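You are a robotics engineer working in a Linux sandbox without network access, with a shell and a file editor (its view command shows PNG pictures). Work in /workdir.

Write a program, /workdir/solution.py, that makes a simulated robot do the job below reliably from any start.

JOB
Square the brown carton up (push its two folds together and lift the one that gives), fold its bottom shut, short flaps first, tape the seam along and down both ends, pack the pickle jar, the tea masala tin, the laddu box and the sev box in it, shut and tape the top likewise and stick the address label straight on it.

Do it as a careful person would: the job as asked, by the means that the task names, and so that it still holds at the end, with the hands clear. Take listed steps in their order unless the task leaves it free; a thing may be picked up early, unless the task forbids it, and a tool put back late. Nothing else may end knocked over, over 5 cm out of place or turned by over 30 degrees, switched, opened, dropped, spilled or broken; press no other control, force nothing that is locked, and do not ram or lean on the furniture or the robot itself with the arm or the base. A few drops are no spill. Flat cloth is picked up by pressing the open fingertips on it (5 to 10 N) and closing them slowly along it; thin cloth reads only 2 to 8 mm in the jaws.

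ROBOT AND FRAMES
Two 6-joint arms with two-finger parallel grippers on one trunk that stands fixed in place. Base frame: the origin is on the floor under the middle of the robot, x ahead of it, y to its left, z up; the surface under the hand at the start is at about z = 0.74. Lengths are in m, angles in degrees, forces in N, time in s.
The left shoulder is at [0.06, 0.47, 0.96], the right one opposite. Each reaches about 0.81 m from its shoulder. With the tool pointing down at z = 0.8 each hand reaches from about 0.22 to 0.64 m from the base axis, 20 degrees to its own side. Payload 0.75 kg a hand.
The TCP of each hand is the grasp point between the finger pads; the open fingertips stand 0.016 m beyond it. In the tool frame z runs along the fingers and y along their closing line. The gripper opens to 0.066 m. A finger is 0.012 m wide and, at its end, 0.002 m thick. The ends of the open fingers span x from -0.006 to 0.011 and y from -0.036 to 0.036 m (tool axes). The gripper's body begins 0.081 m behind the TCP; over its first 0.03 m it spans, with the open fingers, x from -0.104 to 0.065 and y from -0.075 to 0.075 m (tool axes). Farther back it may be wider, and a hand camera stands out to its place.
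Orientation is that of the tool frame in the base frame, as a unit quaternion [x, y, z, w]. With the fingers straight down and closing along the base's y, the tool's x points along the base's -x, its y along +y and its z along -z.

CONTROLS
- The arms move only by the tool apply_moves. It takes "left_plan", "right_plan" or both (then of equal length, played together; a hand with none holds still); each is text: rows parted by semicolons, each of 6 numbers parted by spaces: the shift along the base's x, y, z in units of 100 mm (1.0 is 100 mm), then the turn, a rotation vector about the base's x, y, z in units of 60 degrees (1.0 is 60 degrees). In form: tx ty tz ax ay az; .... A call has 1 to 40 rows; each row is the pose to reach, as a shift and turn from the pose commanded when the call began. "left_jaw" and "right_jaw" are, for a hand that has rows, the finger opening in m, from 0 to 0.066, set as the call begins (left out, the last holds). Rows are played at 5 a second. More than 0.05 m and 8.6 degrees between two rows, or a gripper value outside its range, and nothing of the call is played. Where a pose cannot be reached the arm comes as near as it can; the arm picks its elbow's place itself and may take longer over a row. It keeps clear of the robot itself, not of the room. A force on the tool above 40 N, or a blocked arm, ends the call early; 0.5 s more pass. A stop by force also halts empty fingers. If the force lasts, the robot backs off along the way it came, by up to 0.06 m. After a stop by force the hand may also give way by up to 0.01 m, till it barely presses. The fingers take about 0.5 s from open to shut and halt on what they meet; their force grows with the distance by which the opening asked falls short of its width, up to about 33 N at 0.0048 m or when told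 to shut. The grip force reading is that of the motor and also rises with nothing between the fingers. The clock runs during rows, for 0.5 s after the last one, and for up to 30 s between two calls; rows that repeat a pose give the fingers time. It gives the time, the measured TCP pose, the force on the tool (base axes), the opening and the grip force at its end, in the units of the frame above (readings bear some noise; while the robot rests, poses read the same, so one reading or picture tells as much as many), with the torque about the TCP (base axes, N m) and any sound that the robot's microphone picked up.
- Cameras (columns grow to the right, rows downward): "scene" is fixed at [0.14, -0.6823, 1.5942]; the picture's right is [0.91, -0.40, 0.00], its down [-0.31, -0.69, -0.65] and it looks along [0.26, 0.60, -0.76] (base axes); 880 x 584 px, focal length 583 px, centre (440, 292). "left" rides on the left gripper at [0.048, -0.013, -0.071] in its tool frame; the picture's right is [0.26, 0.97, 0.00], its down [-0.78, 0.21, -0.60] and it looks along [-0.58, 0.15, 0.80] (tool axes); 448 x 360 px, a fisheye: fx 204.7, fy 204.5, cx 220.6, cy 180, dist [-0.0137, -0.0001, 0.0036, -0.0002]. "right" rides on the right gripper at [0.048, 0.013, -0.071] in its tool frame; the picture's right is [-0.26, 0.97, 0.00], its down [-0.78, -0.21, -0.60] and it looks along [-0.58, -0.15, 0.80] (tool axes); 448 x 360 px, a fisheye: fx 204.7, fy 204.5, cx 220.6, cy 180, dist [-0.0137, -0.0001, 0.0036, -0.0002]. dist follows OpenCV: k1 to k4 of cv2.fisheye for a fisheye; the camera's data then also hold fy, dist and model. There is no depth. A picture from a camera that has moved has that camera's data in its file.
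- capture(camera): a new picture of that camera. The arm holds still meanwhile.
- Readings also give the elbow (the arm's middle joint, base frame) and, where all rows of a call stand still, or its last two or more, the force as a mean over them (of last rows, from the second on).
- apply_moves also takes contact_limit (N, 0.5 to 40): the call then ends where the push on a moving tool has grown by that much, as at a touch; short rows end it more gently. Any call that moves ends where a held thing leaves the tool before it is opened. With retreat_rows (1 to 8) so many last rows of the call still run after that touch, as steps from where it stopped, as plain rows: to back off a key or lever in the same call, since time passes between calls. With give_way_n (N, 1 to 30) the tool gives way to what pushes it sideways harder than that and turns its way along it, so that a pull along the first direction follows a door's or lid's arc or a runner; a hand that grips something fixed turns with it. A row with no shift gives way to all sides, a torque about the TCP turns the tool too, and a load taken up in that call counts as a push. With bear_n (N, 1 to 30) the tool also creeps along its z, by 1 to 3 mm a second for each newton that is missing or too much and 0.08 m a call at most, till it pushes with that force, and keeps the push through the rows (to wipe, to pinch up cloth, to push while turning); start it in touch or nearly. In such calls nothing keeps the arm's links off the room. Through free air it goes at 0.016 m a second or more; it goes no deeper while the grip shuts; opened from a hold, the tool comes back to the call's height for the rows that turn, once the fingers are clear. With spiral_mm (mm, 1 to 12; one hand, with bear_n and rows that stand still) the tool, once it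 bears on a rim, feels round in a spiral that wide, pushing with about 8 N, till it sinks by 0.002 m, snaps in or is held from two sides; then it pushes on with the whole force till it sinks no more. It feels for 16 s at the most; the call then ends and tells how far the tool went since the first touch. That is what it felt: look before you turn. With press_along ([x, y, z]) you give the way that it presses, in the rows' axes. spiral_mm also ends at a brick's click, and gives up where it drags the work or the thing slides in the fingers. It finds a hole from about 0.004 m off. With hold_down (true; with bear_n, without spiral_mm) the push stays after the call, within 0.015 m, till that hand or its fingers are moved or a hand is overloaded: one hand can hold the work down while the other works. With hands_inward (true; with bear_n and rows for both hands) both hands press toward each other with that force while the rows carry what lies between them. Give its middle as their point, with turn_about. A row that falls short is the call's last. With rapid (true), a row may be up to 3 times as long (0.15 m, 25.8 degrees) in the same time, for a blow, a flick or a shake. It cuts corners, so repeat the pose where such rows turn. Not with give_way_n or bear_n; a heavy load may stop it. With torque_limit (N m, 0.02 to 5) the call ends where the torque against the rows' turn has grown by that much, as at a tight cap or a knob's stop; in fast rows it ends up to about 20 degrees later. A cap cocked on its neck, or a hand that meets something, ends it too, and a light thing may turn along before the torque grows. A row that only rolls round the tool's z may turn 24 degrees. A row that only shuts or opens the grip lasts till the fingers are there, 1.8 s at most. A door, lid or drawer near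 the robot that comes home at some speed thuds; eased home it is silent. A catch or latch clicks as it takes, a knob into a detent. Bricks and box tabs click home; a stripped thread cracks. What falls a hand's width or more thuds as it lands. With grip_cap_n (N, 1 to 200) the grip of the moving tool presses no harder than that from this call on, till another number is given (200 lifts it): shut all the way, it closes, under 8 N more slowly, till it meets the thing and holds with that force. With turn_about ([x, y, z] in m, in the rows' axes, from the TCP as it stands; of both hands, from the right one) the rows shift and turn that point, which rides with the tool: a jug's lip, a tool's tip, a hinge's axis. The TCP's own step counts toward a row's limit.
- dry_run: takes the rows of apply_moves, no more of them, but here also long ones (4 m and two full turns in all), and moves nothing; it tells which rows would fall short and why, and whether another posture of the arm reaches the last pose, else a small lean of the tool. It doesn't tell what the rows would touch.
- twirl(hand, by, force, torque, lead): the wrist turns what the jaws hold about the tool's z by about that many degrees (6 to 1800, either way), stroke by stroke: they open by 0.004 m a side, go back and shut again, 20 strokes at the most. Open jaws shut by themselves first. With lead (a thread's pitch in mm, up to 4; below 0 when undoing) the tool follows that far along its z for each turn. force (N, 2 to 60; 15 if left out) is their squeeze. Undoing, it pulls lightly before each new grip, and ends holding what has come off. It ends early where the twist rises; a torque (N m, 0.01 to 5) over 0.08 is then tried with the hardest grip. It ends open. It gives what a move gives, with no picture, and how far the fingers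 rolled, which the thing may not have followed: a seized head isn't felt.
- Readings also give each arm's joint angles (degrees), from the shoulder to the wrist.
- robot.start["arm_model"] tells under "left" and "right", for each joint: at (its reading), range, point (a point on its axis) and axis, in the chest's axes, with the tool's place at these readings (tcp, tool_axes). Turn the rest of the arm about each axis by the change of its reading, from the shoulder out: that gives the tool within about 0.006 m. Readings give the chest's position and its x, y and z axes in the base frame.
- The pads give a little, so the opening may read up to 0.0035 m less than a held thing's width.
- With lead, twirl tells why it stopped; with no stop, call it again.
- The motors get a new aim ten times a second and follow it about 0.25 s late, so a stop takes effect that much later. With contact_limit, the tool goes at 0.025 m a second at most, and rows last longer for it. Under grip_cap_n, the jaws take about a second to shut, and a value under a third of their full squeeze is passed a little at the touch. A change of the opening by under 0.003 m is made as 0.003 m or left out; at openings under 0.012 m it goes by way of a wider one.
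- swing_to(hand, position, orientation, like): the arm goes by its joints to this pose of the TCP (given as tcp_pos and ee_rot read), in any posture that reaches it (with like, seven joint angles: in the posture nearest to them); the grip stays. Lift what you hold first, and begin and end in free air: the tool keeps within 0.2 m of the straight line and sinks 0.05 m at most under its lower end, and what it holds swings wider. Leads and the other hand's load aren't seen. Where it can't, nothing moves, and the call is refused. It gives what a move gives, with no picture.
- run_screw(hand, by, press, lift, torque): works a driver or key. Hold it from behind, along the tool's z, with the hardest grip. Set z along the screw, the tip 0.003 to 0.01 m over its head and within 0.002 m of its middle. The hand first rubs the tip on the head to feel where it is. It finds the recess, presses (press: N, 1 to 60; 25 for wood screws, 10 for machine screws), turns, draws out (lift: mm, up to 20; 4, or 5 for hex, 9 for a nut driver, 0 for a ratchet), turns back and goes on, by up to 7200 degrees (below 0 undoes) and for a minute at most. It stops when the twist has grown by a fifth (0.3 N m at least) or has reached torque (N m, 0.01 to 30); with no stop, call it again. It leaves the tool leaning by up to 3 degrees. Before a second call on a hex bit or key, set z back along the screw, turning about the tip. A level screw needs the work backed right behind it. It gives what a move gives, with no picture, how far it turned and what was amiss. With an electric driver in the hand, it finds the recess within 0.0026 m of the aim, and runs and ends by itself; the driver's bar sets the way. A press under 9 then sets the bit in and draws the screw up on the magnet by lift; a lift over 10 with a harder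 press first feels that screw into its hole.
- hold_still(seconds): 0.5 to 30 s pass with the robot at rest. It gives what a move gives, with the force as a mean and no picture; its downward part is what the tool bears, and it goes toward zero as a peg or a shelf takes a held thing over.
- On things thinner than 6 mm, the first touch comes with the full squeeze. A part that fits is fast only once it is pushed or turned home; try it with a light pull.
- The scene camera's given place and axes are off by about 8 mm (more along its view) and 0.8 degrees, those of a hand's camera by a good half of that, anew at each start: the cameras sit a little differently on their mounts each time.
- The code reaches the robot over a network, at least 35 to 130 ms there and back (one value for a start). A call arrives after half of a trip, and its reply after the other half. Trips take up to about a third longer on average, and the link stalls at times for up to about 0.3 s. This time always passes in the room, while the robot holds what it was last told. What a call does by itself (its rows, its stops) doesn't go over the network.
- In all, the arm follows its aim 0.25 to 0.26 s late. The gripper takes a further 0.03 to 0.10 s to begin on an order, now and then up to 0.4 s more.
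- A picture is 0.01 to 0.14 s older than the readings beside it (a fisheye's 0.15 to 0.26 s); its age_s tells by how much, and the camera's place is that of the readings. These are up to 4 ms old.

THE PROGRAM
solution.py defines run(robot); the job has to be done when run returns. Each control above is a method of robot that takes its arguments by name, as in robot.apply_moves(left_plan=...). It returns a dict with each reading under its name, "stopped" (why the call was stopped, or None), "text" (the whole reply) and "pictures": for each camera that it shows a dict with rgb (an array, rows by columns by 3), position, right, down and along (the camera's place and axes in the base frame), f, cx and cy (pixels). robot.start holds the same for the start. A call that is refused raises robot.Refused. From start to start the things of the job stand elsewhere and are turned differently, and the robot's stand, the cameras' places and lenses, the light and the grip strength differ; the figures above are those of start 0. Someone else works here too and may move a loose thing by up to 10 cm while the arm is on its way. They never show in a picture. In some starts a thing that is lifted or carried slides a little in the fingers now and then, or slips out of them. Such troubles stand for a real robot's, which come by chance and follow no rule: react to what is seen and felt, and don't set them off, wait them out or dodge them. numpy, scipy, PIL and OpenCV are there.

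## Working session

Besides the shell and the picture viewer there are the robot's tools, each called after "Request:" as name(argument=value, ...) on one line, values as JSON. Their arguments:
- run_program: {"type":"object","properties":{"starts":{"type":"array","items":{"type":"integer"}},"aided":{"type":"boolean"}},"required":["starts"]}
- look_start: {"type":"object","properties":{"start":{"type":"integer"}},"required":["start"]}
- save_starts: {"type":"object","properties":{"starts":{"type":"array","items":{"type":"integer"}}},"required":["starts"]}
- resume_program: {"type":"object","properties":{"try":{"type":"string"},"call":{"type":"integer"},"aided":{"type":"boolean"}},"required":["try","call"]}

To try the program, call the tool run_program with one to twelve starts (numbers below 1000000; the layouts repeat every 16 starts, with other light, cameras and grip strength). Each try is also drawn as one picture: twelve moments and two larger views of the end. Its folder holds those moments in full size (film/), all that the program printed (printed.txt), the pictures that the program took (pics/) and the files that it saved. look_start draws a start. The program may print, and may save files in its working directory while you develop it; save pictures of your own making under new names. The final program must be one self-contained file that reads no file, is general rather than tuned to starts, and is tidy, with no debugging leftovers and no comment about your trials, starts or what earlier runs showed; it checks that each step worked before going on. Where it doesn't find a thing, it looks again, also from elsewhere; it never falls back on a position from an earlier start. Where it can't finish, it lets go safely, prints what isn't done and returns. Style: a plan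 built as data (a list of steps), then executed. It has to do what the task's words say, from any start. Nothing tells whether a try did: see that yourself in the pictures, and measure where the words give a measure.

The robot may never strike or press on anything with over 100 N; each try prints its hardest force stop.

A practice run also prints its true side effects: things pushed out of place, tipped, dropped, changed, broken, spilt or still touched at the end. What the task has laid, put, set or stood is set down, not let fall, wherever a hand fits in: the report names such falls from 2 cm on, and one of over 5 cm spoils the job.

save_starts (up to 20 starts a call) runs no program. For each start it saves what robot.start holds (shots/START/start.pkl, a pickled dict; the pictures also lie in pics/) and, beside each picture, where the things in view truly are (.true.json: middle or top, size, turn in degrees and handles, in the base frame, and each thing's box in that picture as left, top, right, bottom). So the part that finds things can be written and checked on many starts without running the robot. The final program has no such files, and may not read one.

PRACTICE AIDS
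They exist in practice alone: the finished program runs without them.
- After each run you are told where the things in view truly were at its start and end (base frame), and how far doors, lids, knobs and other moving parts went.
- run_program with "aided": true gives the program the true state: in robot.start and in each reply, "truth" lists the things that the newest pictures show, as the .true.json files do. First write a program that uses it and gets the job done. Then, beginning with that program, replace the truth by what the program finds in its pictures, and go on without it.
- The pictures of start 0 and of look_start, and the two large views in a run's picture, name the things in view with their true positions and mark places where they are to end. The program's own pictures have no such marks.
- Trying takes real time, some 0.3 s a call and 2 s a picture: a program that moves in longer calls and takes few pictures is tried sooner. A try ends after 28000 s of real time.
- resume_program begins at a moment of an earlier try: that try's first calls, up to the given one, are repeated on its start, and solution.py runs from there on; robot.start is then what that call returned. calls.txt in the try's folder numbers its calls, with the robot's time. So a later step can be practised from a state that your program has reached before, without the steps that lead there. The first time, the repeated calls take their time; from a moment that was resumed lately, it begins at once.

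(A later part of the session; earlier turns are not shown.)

```bash
cd /workdir; cat src/h_job.py src/f_carton.py
```

```text
# ---------------------------------------------------------------- what is known, and looking

def carried(grip, balls):
    """Balls given in a thing's frame, in that of the tool that holds it."""
    return np.c_[grip.inv() @ balls[:, :3], balls[:, 3]]


class Job(Rig):
    """The rig together with what is known of the things round it."""

    def __init__(self, robot):
        super().__init__(robot)
        self.mounts = {hand: self.read(hand).inv() @ View(robot.start["pictures"][hand]).pose for hand in HANDS}
        self.carton = self.post = self.edge = None
        self.views = []
        self.guesses = []
        self.places = {}
        self.gun_rest = self.gun_home = None
        self.held = {}
        self.attempt = 0
        self.fold_level = self.fold_offset = 0.0

    def note_carton(self, carton):
        self.carton = carton
        self.solids.update({name: [solid] for name, solid in zip(PANELS, carton.solids())})

    @contextmanager
    def supposing(self, carton, *later):
        """For planning: as if the carton were so, and the later places of it were taken as well."""
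        known = self.carton
        self.note_carton(carton)
        self.solids["later"] = [solid for each in later for solid in each.solids()]
        try:
            yield
        finally:
            self.note_carton(known)
            self.solids["later"] = []

    def note_thing(self, name, pose):
        self.places[name] = pose
        self.solids[name] = parts_at(name, pose)

    def note_held(self, hand, name, grip, balls):
        """Takes note of a thing in a hand: the tool's pose in the thing's frame, and balls that cover the thing."""
        self.held[hand] = (name, grip)
        self.load[hand] = carried(grip, balls)
        if name != LABEL:
            self.solids.pop(name, None)

    def note_let_go(self, hand):
        self.held.pop(hand, None)
        self.load[hand] = np.zeros((0, 4))

    def holds(self, name):
        return self.held.get(THINGS[name].hand, [None])[0] == name

    def open_jaws(self, *hands):
        return {hand: 0.066 for hand in hands if hand not in self.held}

    def carton_room(self, carton):
        """The least gap between the carton, were it so, and the things round it or the edge of the table."""
        points = carton.points()
        gaps = [solid.distance(points).min() for name, solids in self.solids.items()
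                if name not in PANELS + ("table",) for solid in solids]
        feet = points[points[:, 2] < TABLE + 0.008]
        return min(gaps + list((feet - self.edge.p) @ self.edge.R[:, 0] + 0.04))

    def vantage(self, hand, target, azimuth, dip, distance, beside=None):
        """A tool pose from which the hand's camera sees a target, looking about that way and that far down."""
        def legs(hand, swing, rise, roll, further):
            R = turn(Z, azimuth + swing) @ turn(Y, dip + rise) @ turn(X, roll)
            camera = tool(target - (distance + further) * R[:, 0], R[:, 0], -R[:, 2]) @ Pose(R=turn(X, -22))
            return [Leg([camera @ self.mounts[hand].inv()], 0.066)]
        options = product((0, -20, 20), (0, -12, 12), range(-150, 151, 30), (0, 0.05))
        option = self.choose(hand, options, legs, lambda swing, rise, roll, further: 1e-4 * (abs(swing) + abs(rise)) + 0.05 * further, beside)
        return legs(hand, *option)[0].poses[0]

    def peek(self, hand, target, azimuth, dip, distance):
        self.travel(**{hand: self.vantage(hand, target, azimuth, dip, distance)}, jaws=self.open_jaws(hand), rest=2)
        return self.view(hand)

    def look(self, *guesses):
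        """Looks at the carton with both hands, if need be from several sides, and takes note of how it is."""
        guesses = guesses or tuple(dict.fromkeys([self.carton, *self.guesses]))
        self.guesses += guesses
        self.note_carton(guesses[0])
        target, views = self.carton.pose.p + 0.02 * Z, []
        for swing, dip, distance in ((0, 52, 0.28), (20, 65, 0.3), (-20, 42, 0.33)):
            poses, beside = {}, np.array([[(0, 0, 0, 0)]])
            for hand in HANDS:
                azimuth = heading(target - shoulder(hand)) - SIDE[hand] * swing
                poses[hand] = self.vantage(hand, target, azimuth, dip, distance, beside)
                beside = self.sweep(hand, Leg([poses[hand]], 0.066))
            self.travel(**poses, jaws=self.open_jaws(*HANDS), rest=2)
            views += [self.view(hand) for hand in HANDS]
            carton, quality = track_carton(views, guesses)
            if quality < 0.38:
                carton, quality = track_carton(views, [roam(views, guess) for guess in guesses])
            if quality >= 0.38:
                self.note_carton(carton)
                self.views, self.guesses = views, [carton, *(guess for guess in self.guesses if guess.roll != carton.roll)]
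                return carton
        raise Failure("the carton can't be made out")

    def scan(self, hand, dip=75):
        """Pictures that between them show a hand's side of the table."""
        targets = [vec(x, ZONES[hand][0][1], TABLE + 0.04) for x in (0.41, 0.55)]
        return [self.peek(hand, target, heading(target - shoulder(hand)), dip, 0.3) for target in targets]

    def find(self, name):
        """Looks for a thing close up where it was, else on its whole side of the table, and takes note of it."""
        hand = THINGS[name].hand
        for dip in (75, 60, 85):
            near, quality = self.places.get(name), 0.0
            if near:
                target = near @ focus(name)
                pose, quality = find_thing([self.peek(hand, target, heading(target - shoulder(hand)), dip, 0.2)], name, near)
            if quality < 0.5:
                pose, quality = find_thing(self.scan(hand, dip), name)
            if quality > 0.42:
                self.note_thing(name, pose)
                if near and np.linalg.norm(pose @ focus(name) - target) < 0.04:
                    return pose
        raise Failure(f"the {name} can't be found")

    def confirm(self, name):
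        """Makes sure, from where the hand is, that a thing still rests where it did. Returns its pose."""
        known = self.places[name]
        pose, quality = find_thing([self.view(THINGS[name].hand)], name, known, 0)
        if quality < 0.42 or np.linalg.norm(pose @ focus(name) - known @ focus(name)) > 0.02:
            raise Failure(f"the {name} isn't where it was")
        self.note_thing(name, pose)
        return pose

    def glance(self, *hands):
        """The carton as it looks from where the hands are, how well it fits and how far it has shifted."""
        carton, quality = track_carton([self.view(hand) for hand in hands], [self.carton], rigid=True)
        return carton, quality, carton.pose.gap(self.carton.pose)[0]

    def confirm_carton(self, *hands):
        """Makes sure that the carton is still where it was, and takes note of its exact place."""
        carton, quality, shift = self.glance(*hands)
        if quality > 0.3 and shift < 0.015:
            self.note_carton(carton if quality > 0.45 else self.carton)
        elif self.attempt < 2 or quality > 0.55:
            raise Failure("the carton isn't where it was")

    def mind_carton(self):
        """Stops short if the carton has clearly been moved."""
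        _, quality, shift = self.glance(*HANDS)
        if quality > 0.45 and shift > 0.025 and self.attempt < 3:
            raise Failure("the carton has been moved")

    def park(self, *hands):
        away = [hand for hand in hands if self.goal(hand).gap(parked(hand))[0] > 0.03]
        if away:
            self.travel(**{hand: parked(hand) for hand in away})


def attitudes(out, leans, sways=range(-45, 46, 15), rolls=range(0, 360, 45)):
    """Options for a hand that points down: the way out, its lean toward that and across it, and its roll."""
    return list(product([heading(out)], leans, sways, rolls))


def attitude(azimuth, lean, sway, roll):
    return turn(Z, azimuth) @ turn(X, -sway) @ turn(Y, lean) @ turn(Z, roll) @ turn(Y, 180)


def tips_at(point, R):
    """The tool's pose with the middle of its fingertips at a point."""
    return Pose(point, R).ahead(-0.016)


def calibrate(job):
    """Looks at the flat carton from many sides with both hands, and so learns its place and the arms' errors."""
    rough, score = max((search_flat(job.view(camera)) for camera in ("scene", "right")), key=lambda find: find[1])
    sightings, views = [], []
    for hand in HANDS[::-1]:
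        job.park(other(hand))
        for pose in survey_poses(hand, rough.p, job.mounts[hand]):
            if sum(sighting["hand"] == hand for sighting in sightings) < 7:
                job.move(**{hand: pose}, speed=0.2, spin=40, by_joints=True, rest=2)
                views.append((hand, job.view(hand)))
                sightings += filter(None, [sight_flat(views[-1][1], hand)])
    if min(sum(sighting["hand"] == hand for sighting in sightings) for hand in HANDS) < 4:
        raise Failure("the flat carton can't be made out")
    errors, flat, misfits = solve_errors(sightings, sightings[-1]["rough"])
    LOG('calibrated', flat.p, heading(flat.R[:, 0]), misfits.round(1), [errors[h].values for h in HANDS])
    if (misfits > 8).sum() > 2:
        raise Failure("the pictures of the flat carton don't agree")
    job.errors = errors
    for hand, view in views:
        view.pose = errors[hand].true_camera(view.read, view.joints)
    job.edge = find_table_edge([view for _, view in views])
    if job.edge is None:
        raise Failure("the edge of the table can't be made out")
    job.note_carton(Carton(*flat.p[:2], heading(flat.R[:, 0]), 2.0, roll=90.0))


def survey(job):
    """Finds the goods, the tape gun and the label."""
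    for hand in HANDS:
        views = job.scan(hand)
        for name in (name for name, thing in THINGS.items() if thing.hand == hand):
            pose, quality = find_thing(views, name)
            if quality > 0.25:
                job.note_thing(name, pose)
            if quality < 0.5:
                job.find(name)
    middle = np.mean([job.places[name].p for name in GOODS], axis=0)
    job.solids["tray"] = [block((0, 0, 0.006), (0.215, 0.215, 0.012)).placed(flat_pose(*middle[:2], heading(job.places[LADDU].R[:, 0])))]


# ---------------------------------------------------------------- the erected carton

WALLS = ("near", "far", "left", "right")
FLAPS = tuple(wall + " flap" for wall in WALLS)
PANELS = WALLS + FLAPS + tuple(wall + " foot" for wall in WALLS)
HINGES = vec(0.048, 0.048, 0.044, 0.044)
PANEL_HALVES = np.array([(span / 2 + BOARD / 2, BOARD / 2, hinge) for span, hinge in zip((LENGTH, LENGTH, WIDTH, WIDTH), HINGES)]
                        + [(span / 2 - 0.003, BOARD / 2, FLAP / 2) for span in (LENGTH, LENGTH, WIDTH, WIDTH)] * 2)


class Carton(namedtuple("Carton", "x y yaw corner near far left right roll under lift", defaults=[0.0] * 7)):
    """The carton on the table. Its x runs along it toward the robot's right, its z toward the end being worked on.

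    corner is the angle between two walls (90: square); near, far, left and right are the angles of the flaps at the
    working end and under is that of the other four (90: shut). With a roll of 0 it stands, working end up; with
    one of 90 it lies, that end toward the robot."""

    def but(self, **changes):
        return self._replace(**changes)

    def toward(self, end, share):
        return Carton(*(np.array(self) + share * (np.array(end) - np.array(self))))

    def shut(self):
        return Carton(*self[:3], *[90.0] * 5, *self[8:])

    @property
    def is_shut(self):
        return self == self.shut()

    def flipped(self):
        """The same lying carton, reckoned from its other end."""
        return Carton(self.x, self.y, self.yaw, 180 - self.corner, *[self.under] * 4, self.roll + 180, 90.0)

    @cached_property
    def _panels(self):
        """The middles and axes of walls and flaps in the carton's frame; y points out of a panel's outer face."""
        c, s = cos_sin(self.corner)
        out = np.array([-Y, Y, (-s, c, 0), (s, -c, 0)])
        along = out[:, [1, 0, 2]] * (1, -1, 0)
        walls = np.array([(-c * WIDTH, -s * WIDTH, 0), (c * WIDTH, s * WIDTH, 0), -X * LENGTH, X * LENGTH]) / 2 + out * BOARD / 2
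        middles, axes = [walls], [np.stack([along, out, np.tile(Z, (4, 1))], 2)]
        for end, angles in ((Z, self[4:8]), (-Z, [self.under] * 4)):
            c, s = cos_sin(np.array(angles)[:, None])
            middles.append(walls + HINGES[:, None] * end + FLAP / 2 * (end * c - out * s))
            axes.append(np.stack([along * end[2], out * c + end * s, end * c - out * s], 2))
        return np.concatenate(middles), np.concatenate(axes)

    @cached_property
    def pose(self):
        R = turn(Z, self.yaw) @ turn(X, self.roll)
        middles, axes = self._panels
        lowest = (middles @ R[2] - (np.abs(R[2] @ axes) * PANEL_HALVES).sum(1)).min()
        return Pose((self.x, self.y, TABLE + self.lift - lowest), R)

    @property
    def top(self):
        """The frame in the middle of the working end, on the level of the long flaps' hinges."""
        return self.pose.ahead(HINGES[0])

    def panel(self, name):
        return self.pose @ Pose(*(part[PANELS.index(name)] for part in self._panels))

    def flap(self, wall, angle=None):
        """The frame on the hinge of a flap of the working end, z toward its free edge."""
        return (self if angle is None else self.but(**{wall: angle})).panel(wall + " flap").ahead(-FLAP / 2)

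    def solids(self):
        middles, axes = self._panels
        return [Solid(Pose(p, R), half, colour="card") for p, R, half in zip(self.pose @ middles, self.pose.R @ axes, PANEL_HALVES)]

    def points(self):
        """Points spread over all its panels."""
        grid = np.array(list(product(np.linspace(-1, 1, 7), [0], np.linspace(-1, 1, 4))))
        return np.concatenate([solid.pose @ (grid * solid.half) for solid in self.solids()])


def roam(views, carton):
    """The carton, shifted and turned to where it accounts for most of the pictures."""
    shifts = np.arange(-0.12, 0.121, 0.03)
    places = np.array(carton[:3]) + list(product(shifts, shifts, range(-45, 46, 15)))
    return max((Carton(*place, *carton[3:]) for place in places if place[0] < 0.56), key=lambda each: overlap(views, each.solids()))


def flap_angle(views, carton, wall, expected):
    """The angle of a flap that the pictures bear out best. Inside the carton's outline, only its free edge tells."""
    angles = np.arange(-75, 91, 3.0)
    solids = [carton.but(**{wall: angle}).solids() for angle in angles]
    doubt = np.interp(np.abs(angles - expected), (5, 30, 50, 85), (0, 18, 18, 36))
    scores = np.array([overlap(views, each) for each in solids]) / 10 - doubt
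    for i in np.flatnonzero(scores > scores.max() - 40):
        for view in views:
            for _, marks, _, _, weights in edge_finds(view, solids[i], 2.5, PANELS.index(wall + " flap")):
                scores[i] += np.nansum(np.minimum(4 * weights[marks[:, 2] > 0.034], 2) - 0.5)
    return angles[scores.argmax()]


def track_carton(views, guesses, rigid=False):
    """The carton as the pictures show it, starting from the likeliest of the guesses, and how well it fits."""
    steps = vec(0.02, 0.02, 8, 8, 20, 20, 20, 20)

    def freedom(carton):
        return 3 if rigid or carton.is_shut else 4 if carton.roll else 8

    def varied(carton, values):
        return Carton(*values, *carton[len(values):])

    def search(guess):
        def score(values):
            carton = varied(guess, values)
            strain = np.abs((np.array(carton[:8]) - guess[:8]) / steps) @ (0, 0, 0, 4, 60, 60, 60, 60)
            strain += 50 * max(max(carton[4:8]) - 92, 0) + 100 * max(abs(carton.corner - 90) - 2, 0) * (not guess.roll)
            strain += 1e6 * max(np.hypot(carton.x - guess.x, carton.y - guess.y) - 0.15, 0)
            return overlap(views, carton.solids()) - strain
        free = freedom(guess)
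        values, best = climb(score, np.r_[climb(score, guess[:3], steps[:3])[0], guess[3:free]], steps[:free])
        return best, varied(guess, values), guess

    def refined(rough):
        free = min(freedom(rough), 4)
        values, quality = fit_edges(views, lambda values: varied(rough, values).solids(), rough[:free], steps[:free] / 3)
        return varied(rough, values), quality

    def settled(carton):
        for _ in range(2 * (freedom(carton) == 8)):
            carton = refined(carton)[0]
            for wall in WALLS:
                carton = carton.but(**{wall: flap_angle(views, carton, wall, getattr(guesses[0], wall))})
        return refined(carton)

    def best(roll):
        _, found, guess = max(search(guess) for guess in guesses if guess.roll == roll)
        return max(settled(found), settled(guess), key=lambda fit: fit[1] - 0.05 * (fit[0].pose.gap(found.pose)[0] > 0.005))
    return max(map(best, {guess.roll for guess in guesses}), key=lambda fit: fit[1])
```

```bash
cd /workdir; for d in runs/094_start*; do echo "# $d"; grep -E "^== (8|24) |swerve|  grip|  tape|!!.*tape" $d/log.txt | cut -c1-170 | awk '/== 8 /,0' ; done | grep -v "^  grip" | cut -c1-150
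```

```text
# runs/094_start200
== 8 tape the bottom [170] sim 364 real 622
  swerve [ 0.   0.   0.8 -0.8  0.4  0. ]
  swerve [ 0.   0.   1.8  1.9 -3.4  0. ]
  tape [0.67 0.67 0.72 0.56 0.49 0.44 0.42 0.45 0.44 0.42 0.21 0.18 0.23 0.35 0.21 0.39 0.41 0.36]
== 24 tape the top [390] sim 897 real 1797
  swerve [ 0.   0.  15.3 -0.4 -4.8  0. ]
  swerve [ 0.   0.  -2.   1.2 -3.4  0. ]
  tape [0.62 0.64 0.66 0.62 0.55 0.49 0.46 0.48 0.46 0.44 0.23 0.18 0.2  0.29 0.45 0.49 0.5  0.48]
# runs/094_start201
# runs/094_start202
== 8 tape the bottom [135] sim 289 real 499
  swerve [  0.    0.  -10.7  -0.    4.5   0. ]
  swerve [ 0.   0.  -1.4  0.1 -0.9  0. ]
  tape [0.66 0.68 0.73 0.59 0.59 0.58 0.58 0.56 0.54 0.52 0.51 0.55 0.56 0.58 0.69 0.38 0.37 0.38]
== 24 tape the top [354] sim 822 real 1614
  swerve [0. 0. 0. 0. 0. 0.]
  swerve [0. 0. 0. 0. 0. 0.]
  tape [0.5  0.54 0.62 0.59 0.59 0.59 0.57 0.55 0.53 0.52 0.51 0.55 0.58 0.58 0.66 0.54 0.53 0.51]
# runs/094_start203
== 8 tape the bottom [140] sim 298 real 518
  swerve [ 0.   0.   1.4  0.3 -1.2  0. ]
  swerve [ 0.   0.   1.1  0.2 -0.7  0. ]
  tape [0.57 0.6  0.62 0.62 0.58 0.57 0.58 0.55 0.56 0.51 0.54 0.58 0.62 0.63 0.49 0.55 0.56 0.56]
== 24 tape the top [359] sim 821 real 1613
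  swerve [ 0.   0.   4.7  3.3 -3.2  0. ]
  swerve [  0.    0.  -22.3  -1.3   6.8   0. ]
  tape [ 0.52 -0.    0.57  0.64  0.58  0.59  0.58  0.56  0.53  0.52  0.49  0.53  0.58  0.6   0.67  0.64  0.61  0.56]
!! [405] attempt 0 Failure('the tape has gaps') [('tape_seam', 2294)]
  swerve [ 0.   0.   0.9  3.7 -2.3  0. ]
  swerve [  0.    0.  -18.7   0.3   4.4   0. ]
  tape [0.55 0.   0.59 0.63 0.59 0.59 0.57 0.56 0.55 0.53 0.5  0.52 0.58 0.6  0.66 0.62 0.62 0.54]
!! [456] attempt 1 Failure('the tape has gaps') [('tape_seam', 2294)]
  swerve [ 0.   0.  10.8  1.1 -4.1  0. ]
  swerve [0. 0. 0. 0. 0. 0.]
  tape [0.52 0.54 0.55 0.64 0.58 0.59 0.58 0.56 0.53 0.52 0.51 0.56 0.59 0.6  0.66 0.62 0.59 0.55]
# runs/094_start204
== 8 tape the bottom [161] sim 350 real 592
  swerve [  0.    0.  -11.2   1.9   2.1   0. ]
  swerve [ 0.   0.   4.2 -3.5 -0.2  0. ]
  tape [0.74 0.73 0.73 0.63 0.56 0.5  0.51 0.53 0.51 0.49 0.48 0.26 0.33 0.41 0.49 0.43 0.41 0.37]
== 24 tape the top [398] sim 916 real 1777
  swerve [ 0.   0.  -2.   0.3  2.1  0. ]
  swerve [  0.    0.  -12.5   0.5   3.4   0. ]
  tape [0.63 0.03 0.69 0.63 0.52 0.49 0.52 0.53 0.5  0.5  0.47 0.27 0.36 0.44 0.55 0.42 0.4  0.39]
!! [442] attempt 0 Failure('the tape has gaps') [('tape_seam', 2294)]
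  swerve [ 0.   0.   9.3 -0.1 -3.2  0. ]
  swerve [ 0.   0.  -6.7  0.4  1.2  0. ]
  tape [0.63 0.66 0.68 0.63 0.53 0.5  0.53 0.53 0.5  0.5  0.47 0.28 0.35 0.43 0.56 0.42 0.39 0.4 ]
# runs/094_start206
== 8 tape the bottom [156] sim 350 real 621
  swerve [ 0.   0.  -4.9  1.7 -0.3  0. ]
  swerve [ 0.   0.  -5.2  3.   0.1  0. ]
  tape [0.58 0.59 0.59 0.73 0.72 0.73 0.74 0.74 0.72 0.73 0.74 0.74 0.75 0.21 0.39 0.44 0.45 0.25]
== 24 tape the top [378] sim 896 real 1813
!! [386] attempt 0 Slipped('a move was stopped in row 8 (right hand): the held thing left the tool') [('tape_seam', 2253), ('take_gun', 2193), ('_spie
  swerve [ 0.   0.  -2.6  2.7 -0.8  0. ]
  swerve [ 0.  0. -0.  0.  0.  0.]
  tape [0.48 0.48 0.5  0.72 0.71 0.73 0.74 0.72 0.72 0.73 0.75 0.75 0.73 0.74 0.51 0.59 0.54 0.54]
# runs/094_start209
== 8 tape the bottom [152] sim 314 real 574
  swerve [  0.    0.  -14.5   3.5   3.3   0. ]
  swerve [ 0.   0.  -2.8 -0.8  1.6  0. ]
  tape [ 0.01  0.   -0.01  0.61  0.57  0.59  0.6   0.62  0.63  0.65  0.65  0.63  0.61  0.62  0.62  0.32  0.32  0.33]
!! [195] attempt 0 Failure('the tape has gaps') [('tape_seam', 2294)]
  swerve [ 0.   0.   0.5  0.8 -1.2  0. ]
  swerve [ 0.   0.  -3.7 -0.2 -1.   0. ]
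  tape [0.68 0.68 0.71 0.61 0.62 0.63 0.62 0.63 0.63 0.64 0.65 0.64 0.62 0.62 0.27 0.28 0.28 0.27]
== 24 tape the top [437] sim 986 real 1869
  swerve [ 0.   0.  15.4 -0.  -5.8  0. ]
  swerve [ 0.   0.  -3.6  1.9 -0.6  0. ]
  tape [0.62 0.64 0.66 0.55 0.56 0.59 0.59 0.61 0.61 0.63 0.64 0.65 0.63 0.63 0.65 0.45 0.45 0.43]
# runs/094_start210
== 8 tape the bottom [169] sim 386 real 640
  swerve [ 0.   0.  -6.8  3.1 -0.4  0. ]
  swerve [  0.    0.  -17.4   0.8   7.2   0. ]
  tape [ 0.02 -0.    0.69  0.49  0.45  0.49  0.5   0.48  0.46  0.44  0.43  0.39  0.34  0.33  0.58  0.5   0.5   0.49]
!! [213] attempt 0 Failure('the tape has gaps') [('tape_seam', 2294)]
  swerve [ 0.  0. -0.  0.  0.  0.]
  swerve [ 0.   0.  -7.   0.7 -0.5  0. ]
  tape [0.69 0.69 0.69 0.47 0.46 0.49 0.5  0.5  0.48 0.47 0.44 0.41 0.34 0.42 0.6  0.48 0.49 0.48]
!! [436] attempt 0 Failure("the carton isn't where it was to be set") [('bring_to_tape', 2142), ('carry', 1737)]
!! [444] attempt 1 Failure('the hands have no room to carry the carton') [('bring_to_tape', 2142), ('carry', 1719)]
!! [452] attempt 2 Failure('the hands have no room') [('bring_to_tape', 2141), ('raise_flaps', 1932), ('push_flaps', 1904), ('choose_pair', 514)]
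!! [460] attempt 3 Failure('the hands have no room to carry the carton') [('bring_to_tape', 2142), ('carry', 1719)]
!! [468] attempt 4 Failure('the hands have no room to carry the carton') [('bring_to_tape', 2142), ('carry', 1719)]
# runs/094_start211
== 8 tape the bottom [123] sim 258 real 459
  swerve [ 0.  0. -0.  0.  0.  0.]
  swerve [ 0.   0.   3.3 -0.8 -3.2  0. ]
  tape [0.72 0.68 0.72 0.68 0.62 0.58 0.59 0.58 0.52 0.45 0.4  0.38 0.26 0.27 0.33 0.48 0.46 0.43]
== 24 tape the top [355] sim 815 real 1528
  swerve [0. 0. 0. 0. 0. 0.]
  swerve [0. 0. 0. 0. 0. 0.]
  tape [ 0.6  -0.    0.01  0.67  0.62  0.58  0.58  0.57  0.48  0.42  0.4   0.39  0.26  0.31  0.4   0.44  0.44  0.44]
!! [398] attempt 0 Failure('the tape has gaps') [('tape_seam', 2294)]
  swerve [ 0.  0. -0.  0.  0.  0.]
  swerve [ 0.  0. -0.  0.  0.  0.]
  tape [0.61 0.62 0.64 0.66 0.62 0.58 0.58 0.57 0.5  0.42 0.41 0.39 0.24 0.3  0.41 0.45 0.43 0.42]
# runs/094_start214
== 8 tape the bottom [151] sim 321 real 554
  swerve [ 0.   0.   4.7 -1.2 -1.7  0. ]
  swerve [0. 0. 0. 0. 0. 0.]
  tape [0.7  0.73 0.75 0.58 0.53 0.52 0.52 0.54 0.56 0.52 0.44 0.41 0.44 0.47 0.59 0.35 0.37 0.14]
== 24 tape the top [371] sim 864 real 1690
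  swerve [0. 0. 0. 0. 0. 0.]
  swerve [0. 0. 0. 0. 0. 0.]
  tape [0.58 0.62 0.63 0.6  0.56 0.54 0.54 0.57 0.57 0.6  0.63 0.62 0.45 0.48 0.55 0.39 0.38 0.39]
# runs/094_start215
== 8 tape the bottom [133] sim 279 real 494
  swerve [ 0.   0.   3.1 -0.9 -0.7  0. ]
  swerve [ 0.   0.  -3.9 -0.4 -0.1  0. ]
  tape [0.71 0.71 0.77 0.65 0.57 0.55 0.53 0.54 0.54 0.53 0.46 0.39 0.33 0.46 0.57 0.41 0.39 0.31]
== 24 tape the top [352] sim 798 real 1615
  swerve [ 0.   0.  12.8 -0.3 -3.8  0. ]
  swerve [ 0.   0.  -6.1 -0.8  0.5  0. ]
  tape [0.63 0.63 0.67 0.61 0.54 0.52 0.55 0.57 0.53 0.51 0.41 0.39 0.42 0.46 0.63 0.46 0.46 0.46]
# runs/094_start216
== 8 tape the bottom [175] sim 388 real 682
!! [183] attempt 0 Slipped('a move was stopped in row 8 (right hand): the held thing left the tool') [('tape_seam', 2253), ('take_gun', 2193), ('_spie
  swerve [0. 0. 0. 0. 0. 0.]
  swerve [  0.    0.  -24.3   1.2   6.7   0. ]
  tape [0.72 0.74 0.76 0.66 0.63 0.6  0.59 0.59 0.52 0.44 0.42 0.39 0.29 0.37 0.33 0.3  0.32 0.31]
== 24 tape the top [412] sim 957 real 1834
  swerve [ 0.   0.  -1.8 -0.3 -0.2  0. ]
  swerve [ 0.  0. -0.  0.  0.  0.]
  tape [0.65 0.66 0.69 0.67 0.61 0.59 0.59 0.56 0.46 0.44 0.41 0.4  0.34 0.41 0.61 0.4  0.37 0.39]
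```

```bash
cd /workdir; cat src/z_plan.py; cat dev/t_roller.py; for d in runs/093_start*; do grep -c "tape has gaps" $d/log.txt; done | tr '\n' ' '
```

```text
# ---------------------------------------------------------------- the plan

def close_end(end):
    return [(f"clear the place for taping the {end}", clear_station),
            (f"bring the carton to the tape gun for its {end}", bring_to_tape),
            (f"fold the {end}'s short flaps", fold_short_flaps),
            (f"fold the {end}'s long flaps", fold_long_flaps),
            (f"tape the {end}", tape_seam)]


PLAN = [("find the flat carton", calibrate),
        ("find the other things", survey),
        ("square the carton up", square_up),
        ("stand it bottom up", stand_up),
        *close_end("bottom"),
        ("tip the carton over", tip_over),
        ("stand it on its bottom", stand_up),
        ("spread the short flaps", spread_flaps, "left", "right"),
        ("spread the long flaps", spread_flaps, "far", "near"),
        *[(f"pack the {name}", pack, name) for name in GOODS],
        ("see that all is packed", check_packing),
        ("raise the long flaps", raise_flaps, "far", "near"),
        ("raise the short flaps", raise_flaps, "left", "right"),
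        *close_end("top"),
        ("put the tape gun back", return_gun),
        ("stick the label on", stick_label),
        ("press the label down", smooth_label),
        ("take the hands away", Job.park, *HANDS)]


def withdraw(job):
    """Lets go of the carton, puts back what the hands hold and takes them clear of everything."""
    job.wait(1.5)
    for hand in HANDS:
        job.sync(hand)
    for hand, (name, _) in list(job.held.items()):
        if name != LABEL and job.width(hand) < 0.012:
            job.note_let_go(hand)
            job.note_thing(name, job.places[name])
    empty = [hand for hand in HANDS if hand not in job.held]
    pinching = [hand for hand in empty if 0.0012 < job.width(hand) < 0.008]
    if empty:
        job.move(jaws={hand: 0.03 if hand in pinching else job.width(hand) + 0.012 for hand in empty}, rest=3, grip_cap_n=200)
    if pinching:
        with suppress(Failure):
            job.move(**{hand: job.goal(hand).ahead(-0.04) for hand in pinching}, speed=0.06)
    job.back_off(*HANDS)
    if "left" in job.held:
        put_back(job)
    job.park("left")
    if job.holds(GUN):
        put_gun_back(job)
    job.park("right")


def carry_out(job, step, *arguments):
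    """Does a step, starting afresh if it fails. Returns what stood in the way in the end, if anything."""
    job.guesses = []
    for job.attempt in range(5):
        try:
            if job.attempt:
                withdraw(job)
                if job.carton:
                    job.look()
            step(job, *arguments)
            return None
        except Exception as failure:
            LOG(*troubled(job, failure))
            trouble = failure
    return trouble


def give_up(job, trouble, index):
    for _ in range(3):
        with suppress(Exception):
            withdraw(job)
            break
    print(f"Stopped, as {trouble}. Not done:", "; ".join(words for words, *_ in PLAN[index:]))


def run(robot):
    job = Job(robot)
    for index, (_, *step) in enumerate(PLAN):
        trouble = carry_out(job, *step)
        if trouble:
            return give_up(job, trouble, index)
    print("The carton is packed, taped and labelled.")
from off import *
import re
from scipy.optimize import least_squares
def gunpose(t,G0):
    h,c=np.array(t['handles'][0]),np.array(t['centre'])
    def res(v):
        P=G0.nudged(v); R=P.R
        return np.r_[(P@vec(-.141,.050,0)-c)*2000,(P@vec(-.235,.033,0)-h)*2000,(np.degrees(np.arccos(R[2,2]))-t['tilt'])*2,wrap(heading(R[:,0])-t['yaw'])*2*np.hypot(*R[:2,0])]
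    r=least_squares(res,np.zeros(6)); return G0.nudged(r.x),np.abs(r.fun).max()
for d in sorted(d for g in sys.argv[1:] for d in glob.glob('/workdir/runs/'+g)):
    try: L=open(d+'/log.txt').read().split('\n')
    except: continue
    E=logged(os.path.basename(d).replace('start','').lstrip('0')); step=None
    for i,l in enumerate(L):
        m=re.match(r'== (\d+) ',l)
        if m: step=m[1]
        if l.startswith('  choose tape_seam left'):
            blk=L[i+1:i+40]
            if any('choose tape_seam' in b for b in blk[:14]): continue
            mv=[int(m[1]) for m in (re.match(r"   mv (\d+) \('r'",b) for b in blk) if m][:4]
            snd={int(m[1]):m[2].replace('rip','r').replace(', ','').replace('snap','S') for m in (re.match(r'  \[(\d+)\] heard (.*)',b) for b in blk) if m}
            tp=next((b for b in blk if b.startswith('  tape')),''); vals=[float(x) for x in re.findall(r'-?\d+\.\d*|nan',tp)][:3]
            out=[]
            for n,lean in zip(mv[:3],(12,65,65)):
                T={t['name']:t for t in E[n]['reply'].get('truth') or []}
                if 'red tape gun' not in T or 'brown carton' not in T or not T['red tape gun'].get('handles'): out.append('?'); continue
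                c=T['brown carton']; yaw=wrap(c['yaw']+36,180)-36; top=flat_pose(*c['centre'][:2],yaw,c['centre'][2]+0.048)
                nose=turn(Y,-lean)@-Z; G0=top@Pose((-0.11,0,0),np.column_stack([nose,np.cross(-Y,nose),-Y]))
                P,r=gunpose(T['red tape gun'],G0); P=top.inv()@P
                out.append('%-4s x%5.0f y%4.0f z%4.0f ln%3.0f sk%3.0f/%3.0f'%(snd.get(n,'-'),*(P.p*1000),np.degrees(np.arctan2(P.R[0,0],-P.R[2,0])),np.degrees(P.R[0,2]),np.degrees(P.R[2,2])))
            print(d[-11:].replace('start','').ljust(6),step.rjust(2),'BAD' if vals and np.nanmin(vals)<0.06 else '   ',' | '.join(out),flush=True)
0 0 0 0 1 2 0 0 1 0 0 0 
```

```bash
cd /workdir/dev; python3 t_roller.py '094_*' 2>&1 | cut -c1-190; cd ..; grep -h -B1 "tape has gaps" runs/08[5-9]*/log.txt runs/09[0-3]*/log.txt | grep "  tape" | cut -c1-60
```

```text
94_200  8     rrr  x  -79 y  75 z  14 ln 15 sk -1/  0 | -    x -132 y  70 z  31 ln 62 sk -1/  1 | r    x -138 y  69 z  -5 ln 61 sk -3/ -1
94_200 24     rrr  x  -86 y -78 z  14 ln 14 sk -1/  4 | r    x -134 y -88 z  28 ln 62 sk -4/  3 | r    x -143 y -71 z  -8 ln 60 sk -0/ -0
94_202  8     rrr  x  -69 y  85 z  15 ln 18 sk -2/ -5 | -    x -131 y  80 z  25 ln 61 sk  2/ -2 | r    x -140 y  71 z  -7 ln 62 sk -2/  1
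94_202 24     rrr  x  -98 y -67 z  13 ln 12 sk -1/  0 | -    x -144 y -76 z  20 ln 59 sk -1/  1 | r    x -144 y -74 z  -7 ln 61 sk -0/  1
94_203  8     rrr  x  -86 y  76 z  14 ln 15 sk -1/ -0 | -    x -137 y  73 z  34 ln 61 sk -0/  1 | r    x -135 y  73 z  14 ln 66 sk  1/  1
94_203 24 BAD rrr  x  -95 y -76 z  14 ln 13 sk -1/  3 | -    x -140 y -83 z  29 ln 61 sk -3/  3 | r    x -144 y -72 z  -3 ln 61 sk  5/  5
94_203 24 BAD rrr  x -101 y -73 z  14 ln 12 sk -1/  2 | -    x -143 y -79 z  26 ln 59 sk -2/  3 | r    x -147 y -74 z  -6 ln 60 sk  3/  5
94_203 24     rrr  x  -90 y -78 z  14 ln 13 sk -2/  3 | -    x -134 y -79 z  35 ln 61 sk -3/  2 | r    x -131 y -69 z  14 ln 66 sk  1/  1
94_204  8     rrr  x  -75 y  80 z  14 ln 15 sk -0/ -1 | -    x -127 y  74 z  28 ln 61 sk  0/  1 | r    x -141 y  72 z  -3 ln 61 sk -1/  5
94_204 24 BAD rrr  x  -87 y -73 z  14 ln 14 sk -1/  2 | -    x -136 y -80 z  25 ln 61 sk -3/  3 | r    x -144 y -81 z  -6 ln 61 sk -3/  5
94_204 24     rrr  x  -88 y -75 z  14 ln 14 sk -0/  3 | -    x -136 y -83 z  27 ln 61 sk -3/  3 | r    x -138 y -70 z  -3 ln 62 sk  2/  2
94_206  8     rrr  x  -83 y  76 z  14 ln 16 sk -1/ -1 | -    x -137 y  73 z  30 ln 61 sk  0/  0 | r    x -143 y  71 z   4 ln 64 sk -1/  2
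94_206 24     rrr  x  -91 y -70 z  14 ln 13 sk  0/  1 | -    x -139 y -78 z  26 ln 60 sk  0/  2 | r    x -143 y -82 z  -2 ln 61 sk  1/  4
94_209  8 BAD rrr  x  -84 y  76 z  14 ln 15 sk -0/  0 | r    x -137 y  72 z  29 ln 62 sk -1/  1 | -    x -146 y  56 z  -4 ln 61 sk -2/  7
94_209  8     rrr  x  -90 y  78 z  14 ln 15 sk -1/ -0 | -    x -140 y  73 z  27 ln 61 sk -1/  1 | r    x -148 y  71 z  -8 ln 60 sk  1/  2
94_209 24     rrr  x  -86 y -81 z  14 ln 15 sk -0/  5 | -    x -134 y -85 z  27 ln 62 sk -4/  3 | r    x -141 y -73 z -10 ln 61 sk -0/ -0
94_210  8 BAD rrr  x  -89 y  81 z  14 ln 16 sk -0/ -2 | -    x -137 y  76 z  31 ln 63 sk  1/ -0 | r    x -144 y  70 z   4 ln 65 sk  1/  3
94_210  8     rrr  x  -88 y  80 z  14 ln 15 sk -1/ -1 | -    x -136 y  73 z  26 ln 63 sk -1/  1 | r    x -143 y  75 z  -8 ln 61 sk  1/  2
94_211  8     rrr  x  -82 y  77 z  13 ln 16 sk -1/  0 | r    x -133 y  69 z  27 ln 63 sk -2/  2 | r    x -140 y  69 z  -8 ln 62 sk -2/  1
94_211 24 BAD rrr  x  -87 y -81 z  14 ln 15 sk -2/  5 | -    x -137 y -90 z  25 ln 61 sk -6/  4 | -    x -147 y -94 z -13 ln 59 sk -9/  1
94_211 24     rrr  x  -87 y -80 z  14 ln 14 sk -2/  4 | r    x -134 y -87 z  27 ln 62 sk -4/  4 | r    x -143 y -83 z -13 ln 59 sk -5/  0
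94_214  8     rrr  x  -90 y  76 z  14 ln 14 sk -2/  0 | -    x -141 y  68 z  26 ln 61 sk -1/  1 | r    x -147 y  70 z  -7 ln 60 sk -0/ -1
94_214 24     rrr  x  -92 y -78 z  15 ln 13 sk -1/  4 | -    x -143 y -87 z  25 ln 61 sk -4/  2 | -    x -149 y -87 z -10 ln 60 sk -4/  2
94_215  8     rrr  x  -87 y  69 z  14 ln 14 sk  1/  1 | -    x -138 y  64 z  25 ln 61 sk  1/  1 | r    x -142 y  66 z  -5 ln 61 sk  1/  0
94_215 24     rrr  x  -91 y -83 z  15 ln 14 sk  0/  5 | -    x -137 y -86 z  28 ln 61 sk -4/  3 | r    x -141 y -72 z  -2 ln 62 sk  1/  1
94_216  8     rrr  x  -80 y  79 z  14 ln 13 sk -1/ -1 | -    x -128 y  74 z  29 ln 61 sk -0/ -0 | r    x -141 y  77 z  -3 ln 61 sk -1/ -0
94_216 24     rrr  x  -91 y -74 z  14 ln 14 sk -0/  2 | -    x -130 y -72 z  26 ln 61 sk -1/  0 | r    x -140 y -76 z  -7 ln 61 sk -0/ -0
  tape [ 0.62  0.03 -0.    0.57  0.56  0.59  0.6   0.61  0.6
  tape [0.58 0.01 0.   0.64 0.58 0.58 0.55 0.56 0.48 0.41 0.
  tape [0.58 0.01 0.01 0.65 0.59 0.58 0.55 0.55 0.49 0.42 0.
  tape [ 0.54 -0.    0.62  0.61  0.57  0.56  0.53  0.55  0.5
```

```bash
cd /workdir; for s in 211 214 202 210 203; do echo "# $s"; grep -E "^== (8|24) |swerve|  grip" runs/094_start$s/log.txt | awk '/== 8 /,0' | cut -c1-100; done; grep -n "def find_held" -A32 src/g_things.py
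```

```text
# 211
== 8 tape the bottom [123] sim 258 real 459
  grip [-2.9 -1.5 -1.   0.4 -6.4  0.9] 0.67 0.0217
  grip [-0.9 -2.5 -1.3  0.8 -6.7  1.4] 0.72 0.0217
  grip [-0.9 -2.5 -1.3  0.8 -6.7  1.4] 0.38 0.0217
  swerve [ 0.  0. -0.  0.  0.  0.]
  grip [-23.9  -4.8   7.6   1.6  -3.6   1.1] 0.44 0.0231
  swerve [ 0.   0.   3.3 -0.8 -3.2  0. ]
  grip [-8.4 -2.1 -0.7  2.2 -6.4  4.4] 0.73 0.0224
== 24 tape the top [355] sim 815 real 1528
  grip [ 1.4 -0.6 -3.2  0.6 -5.4  0.2] 0.73 0.022
  grip [ 2.6 -0.2 -3.2  0.7 -5.6 -0.1] 0.79 0.022
  grip [ 2.6 -0.2 -3.2  0.7 -5.6 -0.1] 0.36 0.022
  swerve [0. 0. 0. 0. 0. 0.]
  grip [ 2.6 -0.2 -3.2  0.7 -5.6 -0.1] 0.27 0.0238
  swerve [0. 0. 0. 0. 0. 0.]
  grip [-3.1 -1.9 -3.9  2.6 -4.7  5.2] 0.69 0.0227
  grip [ 0.9 -0.6 -2.1  0.6 -5.5  0.3] 0.75 0.022
  grip [ 2.8 -0.  -2.5  0.6 -5.8 -0.1] 0.79 0.022
  grip [ 2.8 -0.  -2.5  0.6 -5.8 -0.1] 0.37 0.022
  swerve [ 0.  0. -0.  0.  0.  0.]
  grip [ 2.8 -0.  -2.5  0.6 -5.8 -0.1] 0.34 0.0234
  swerve [ 0.  0. -0.  0.  0.  0.]
  grip [-2.5 -1.7 -3.   2.5 -5.2  4.9] 0.73 0.0227
# 214
== 8 tape the bottom [151] sim 321 real 554
  grip [-0.3 -1.2 -2.6  0.1 -5.8  0.2] 0.67 0.0219
  grip [-0.6 -0.5 -2.9  0.2 -6.1  0.4] 0.79 0.0219
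  grip [-5.8 -2.8 -1.2  1.4 -4.4 -0.1] 0.52 0.0219
  swerve [ 0.   0.   4.7 -1.2 -1.7  0. ]
  grip [-0.8 -0.3 -1.3  1.4 -4.4  0.3] 0.39 0.023
  swerve [0. 0. 0. 0. 0. 0.]
  grip [-5.8  3.8 -2.4  1.6 -5.9  0.9] 0.61 0.0226
== 24 tape the top [371] sim 864 real 1690
  grip [ 0.2 -1.6 -3.1  1.2 -5.3  0.9] 0.7 0.0221
  grip [-0.7 -0.9 -3.8  1.  -5.5  0.8] 0.8 0.0219
  grip [-0.7 -0.9 -3.8  1.  -5.5  0.8] 0.25 0.0219
  swerve [0. 0. 0. 0. 0. 0.]
  grip [-0.7 -0.9 -3.8  1.  -5.5  0.8] 0.25 0.0232
  swerve [0. 0. 0. 0. 0. 0.]
  grip [-2.8 -3.2 -3.4  3.4 -5.3  6.1] 0.79 0.0227
  grip [ 1.8 -1.5 -2.4  0.1 -5.6  0.2] 0.64 0.0219
# 202
== 8 tape the bottom [135] sim 289 real 499
  grip [ 1.8 -0.2  1.   1.3 -3.1  0.3] 0.82 0.0216
  grip [ 0.1 -1.   1.9  0.6 -3.   0.2] 0.77 0.0216
  grip [-1.9  0.4 -2.6  0.6 -7.6 -0.2] 0.55 0.0216
  swerve [  0.    0.  -10.7  -0.    4.5   0. ]
  grip [-6.2  3.   2.   0.5 -6.6  0.2] 0.53 0.0223
  swerve [ 0.   0.  -1.4  0.1 -0.9  0. ]
  grip [-3.4  3.8  0.6  1.5 -8.3  0.7] 0.73 0.0221
== 24 tape the top [354] sim 822 real 1614
  grip [ 3.   0.8 -2.1  1.3 -1.6 -0.5] 0.86 0.0216
  grip [ 1.6  1.9 -2.4  0.9 -1.7 -1.5] 0.7 0.0216
  grip [ 1.6  1.9 -2.4  0.9 -1.7 -1.5] 0.34 0.0216
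  swerve [0. 0. 0. 0. 0. 0.]
  grip [ 1.6  1.9 -2.4  0.9 -1.7 -1.5] 0.36 0.0221
  swerve [0. 0. 0. 0. 0. 0.]
  grip [-0.3 -0.3 -3.   1.3 -6.3  1. ] 0.85 0.0216
# 210
== 8 tape the bottom [169] sim 386 real 640
  grip [ 1.   1.6 -0.9  0.6 -1.5  0. ] 0.76 0.0216
  grip [ 1.5 -0.  -1.1  0.9 -2.1  0.4] 0.78 0.0216
  grip [-6.9 -1.1  5.5 -2.2 -1.6 -0.1] 0.42 0.0216
  swerve [ 0.   0.  -6.8  3.1 -0.4  0. ]
  grip [-26.5  -2.   -5.1  -3.   -8.9   1.1] 0.57 0.022
  swerve [  0.    0.  -17.4   0.8   7.2   0. ]
  grip [-0.9  0.7 -1.8  1.5 -8.8  1.2] 0.77 0.0216
  grip [ 0.8  2.   0.2  0.2 -2.  -0.5] 0.76 0.0216
  grip [ 1.  -0.3  0.4  0.7 -2.4  0.3] 0.8 0.0216
  grip [ 1.  -0.3  0.4  0.7 -2.4  0.3] 0.4 0.0216
  swerve [ 0.  0. -0.  0.  0.  0.]
  grip [-14.9   0.5   8.9  -0.1  -1.8   0.4] 0.5 0.0227
  swerve [ 0.   0.  -7.   0.7 -0.5  0. ]
  grip [-2.8  1.  -0.4  0.8 -9.4 -0.1] 0.78 0.0216
# 203
== 8 tape the bottom [140] sim 298 real 518
  grip [ 0.3 -0.1 -0.5  0.6 -4.2 -0.5] 0.93 0.0218
  grip [-0.4 -0.1 -0.2  0.4 -8.3 -0.2] 0.83 0.0218
  grip [-5.7 -1.1  2.4  0.1 -7.2 -1. ] 0.62 0.0218
  swerve [ 0.   0.   1.4  0.3 -1.2  0. ]
  grip [-6.6 -0.9  3.5 -0.1 -6.4 -0.8] 0.58 0.0218
  swerve [ 0.   0.   1.1  0.2 -0.7  0. ]
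  grip [-3.1 -1.9 -1.1  2.8 -8.2  4.9] 0.83 0.0225
== 24 tape the top [359] sim 821 real 1613
  grip [ 0.6 -0.  -1.8  1.  -3.8 -0. ] 0.9 0.0218
  grip [ 0.4 -0.2 -1.4  0.7 -7.2 -0. ] 0.92 0.0218
  grip [-11.8  -1.4   3.4  -2.5  -4.    0.1] 0.5 0.0218
  swerve [ 0.   0.   4.7  3.3 -3.2  0. ]
  grip [-33.6  -2.4  -0.9  -1.3 -10.8   0.8] 0.49 0.0227
  swerve [  0.    0.  -22.3  -1.3   6.8   0. ]
  grip [-3.6  3.3 -2.2  3.1 -7.3  0.9] 0.74 0.0223
  grip [ 1.5 -0.4 -0.2  0.7 -2.4 -0. ] 0.89 0.0218
  grip [ 1.   1.1  0.2  0.9 -4.2 -0.8] 0.88 0.0218
  grip [-9.8 -1.2  5.3 -2.8 -1.9 -0.7] 0.5 0.0218
  swerve [ 0.   0.   0.9  3.7 -2.3  0. ]
  grip [-37.   -0.9   5.9  -3.   -6.3   0.6] 0.41 0.0223
  swerve [  0.    0.  -18.7   0.3   4.4   0. ]
  grip [-2.3 -1.2 -1.5  3.1 -7.9  2.5] 0.89 0.0221
  grip [ 0.5 -0.3 -1.3  1.1 -4.  -0.1] 0.93 0.0218
  grip [ 0.8 -0.  -1.6  0.6 -7.8 -0.2] 0.85 0.0218
  grip [-5.8 -1.3  0.9 -0.5 -3.7 -0.2] 0.52 0.0218
  swerve [ 0.   0.  10.8  1.1 -4.1  0. ]
  grip [ 0.  -0.2  0.4 -0.5 -3.7 -0.1] 0.38 0.0218
  swerve [0. 0. 0. 0. 0. 0.]
  grip [-1.1 -1.4 -2.2  3.2 -7.4  3.2] 0.89 0.0221
54:def find_held(view, name, expected, pivot, spread):
55-    """The pose of a thing in the hand, given how far it may have shifted in its own axes and turned about a point of it."""
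56-    def pose(values):
57-        return expected @ Pose(pivot).nudged(values) @ Pose(-pivot)
58-    rough = climb(lambda values: overlap([view], parts_at(name, pose(values))) - 3 * np.sum((values / spread) ** 2),
59-                  np.zeros(6), spread)[0]
60-    values, quality = fit_edges([view], lambda values: parts_at(name, pose(values)), rough, spread)
61-    return pose(values), quality
62-
63-
64-def find_table_edge(views):
65-    """A point of the table's front edge and the direction from it across the table."""
66-    edge = []
67-    for view in views:
68-        table, points = from_above(view, view.colours["table"] * (1 - view.hidden), TABLE, (0.29, 0.0), (0.13, 0.4), 0.004)
69-        seen = from_above(view, 1.0 - view.hidden, TABLE, (0.29, 0.0), (0.13, 0.4), 0.004)[0] > 0.99
70-        for column, shown, line in zip(table.T > 0.5, seen.T, points.swapaxes(0, 1)):
71-            first = int(np.argmax(np.convolve(column, np.ones(5), "valid") == 5))
72-            if first > 3 and shown[first - 4:first].all():
73-                edge.append(line[first])
74-    if len(edge) < 20:
75-        return None
76-    edge = np.array(edge)
77-    lines = [Pose(point, turn(Z, yaw)) for point in edge[::4] for yaw in np.arange(-20, 20.1, 2)]
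78-    return max(lines, key=lambda line: (np.abs((edge - line.p) @ line.R[:, 0]) < 0.005).sum())
79-
80-
81-def find_table_top(views):
82-    """The outline of as much of the table's right side as the pictures show."""
83-    layers = [from_above(view, view.colours["table"] * (1 - view.hidden), TABLE, (0.55, -0.45), (0.37, 0.35), 0.005) for view in views]
84-    patches = ndimage.label(ndimage.binary_opening(np.max([layer for layer, _ in layers], 0) > 0.3, iterations=2))[0]
85-    largest = patches == 1 + np.bincount(patches.ravel(), minlength=2)[1:].argmax()
86-    return cv2.convexHull(layers[0][1][largest][:, :2].astype(np.float32))
```

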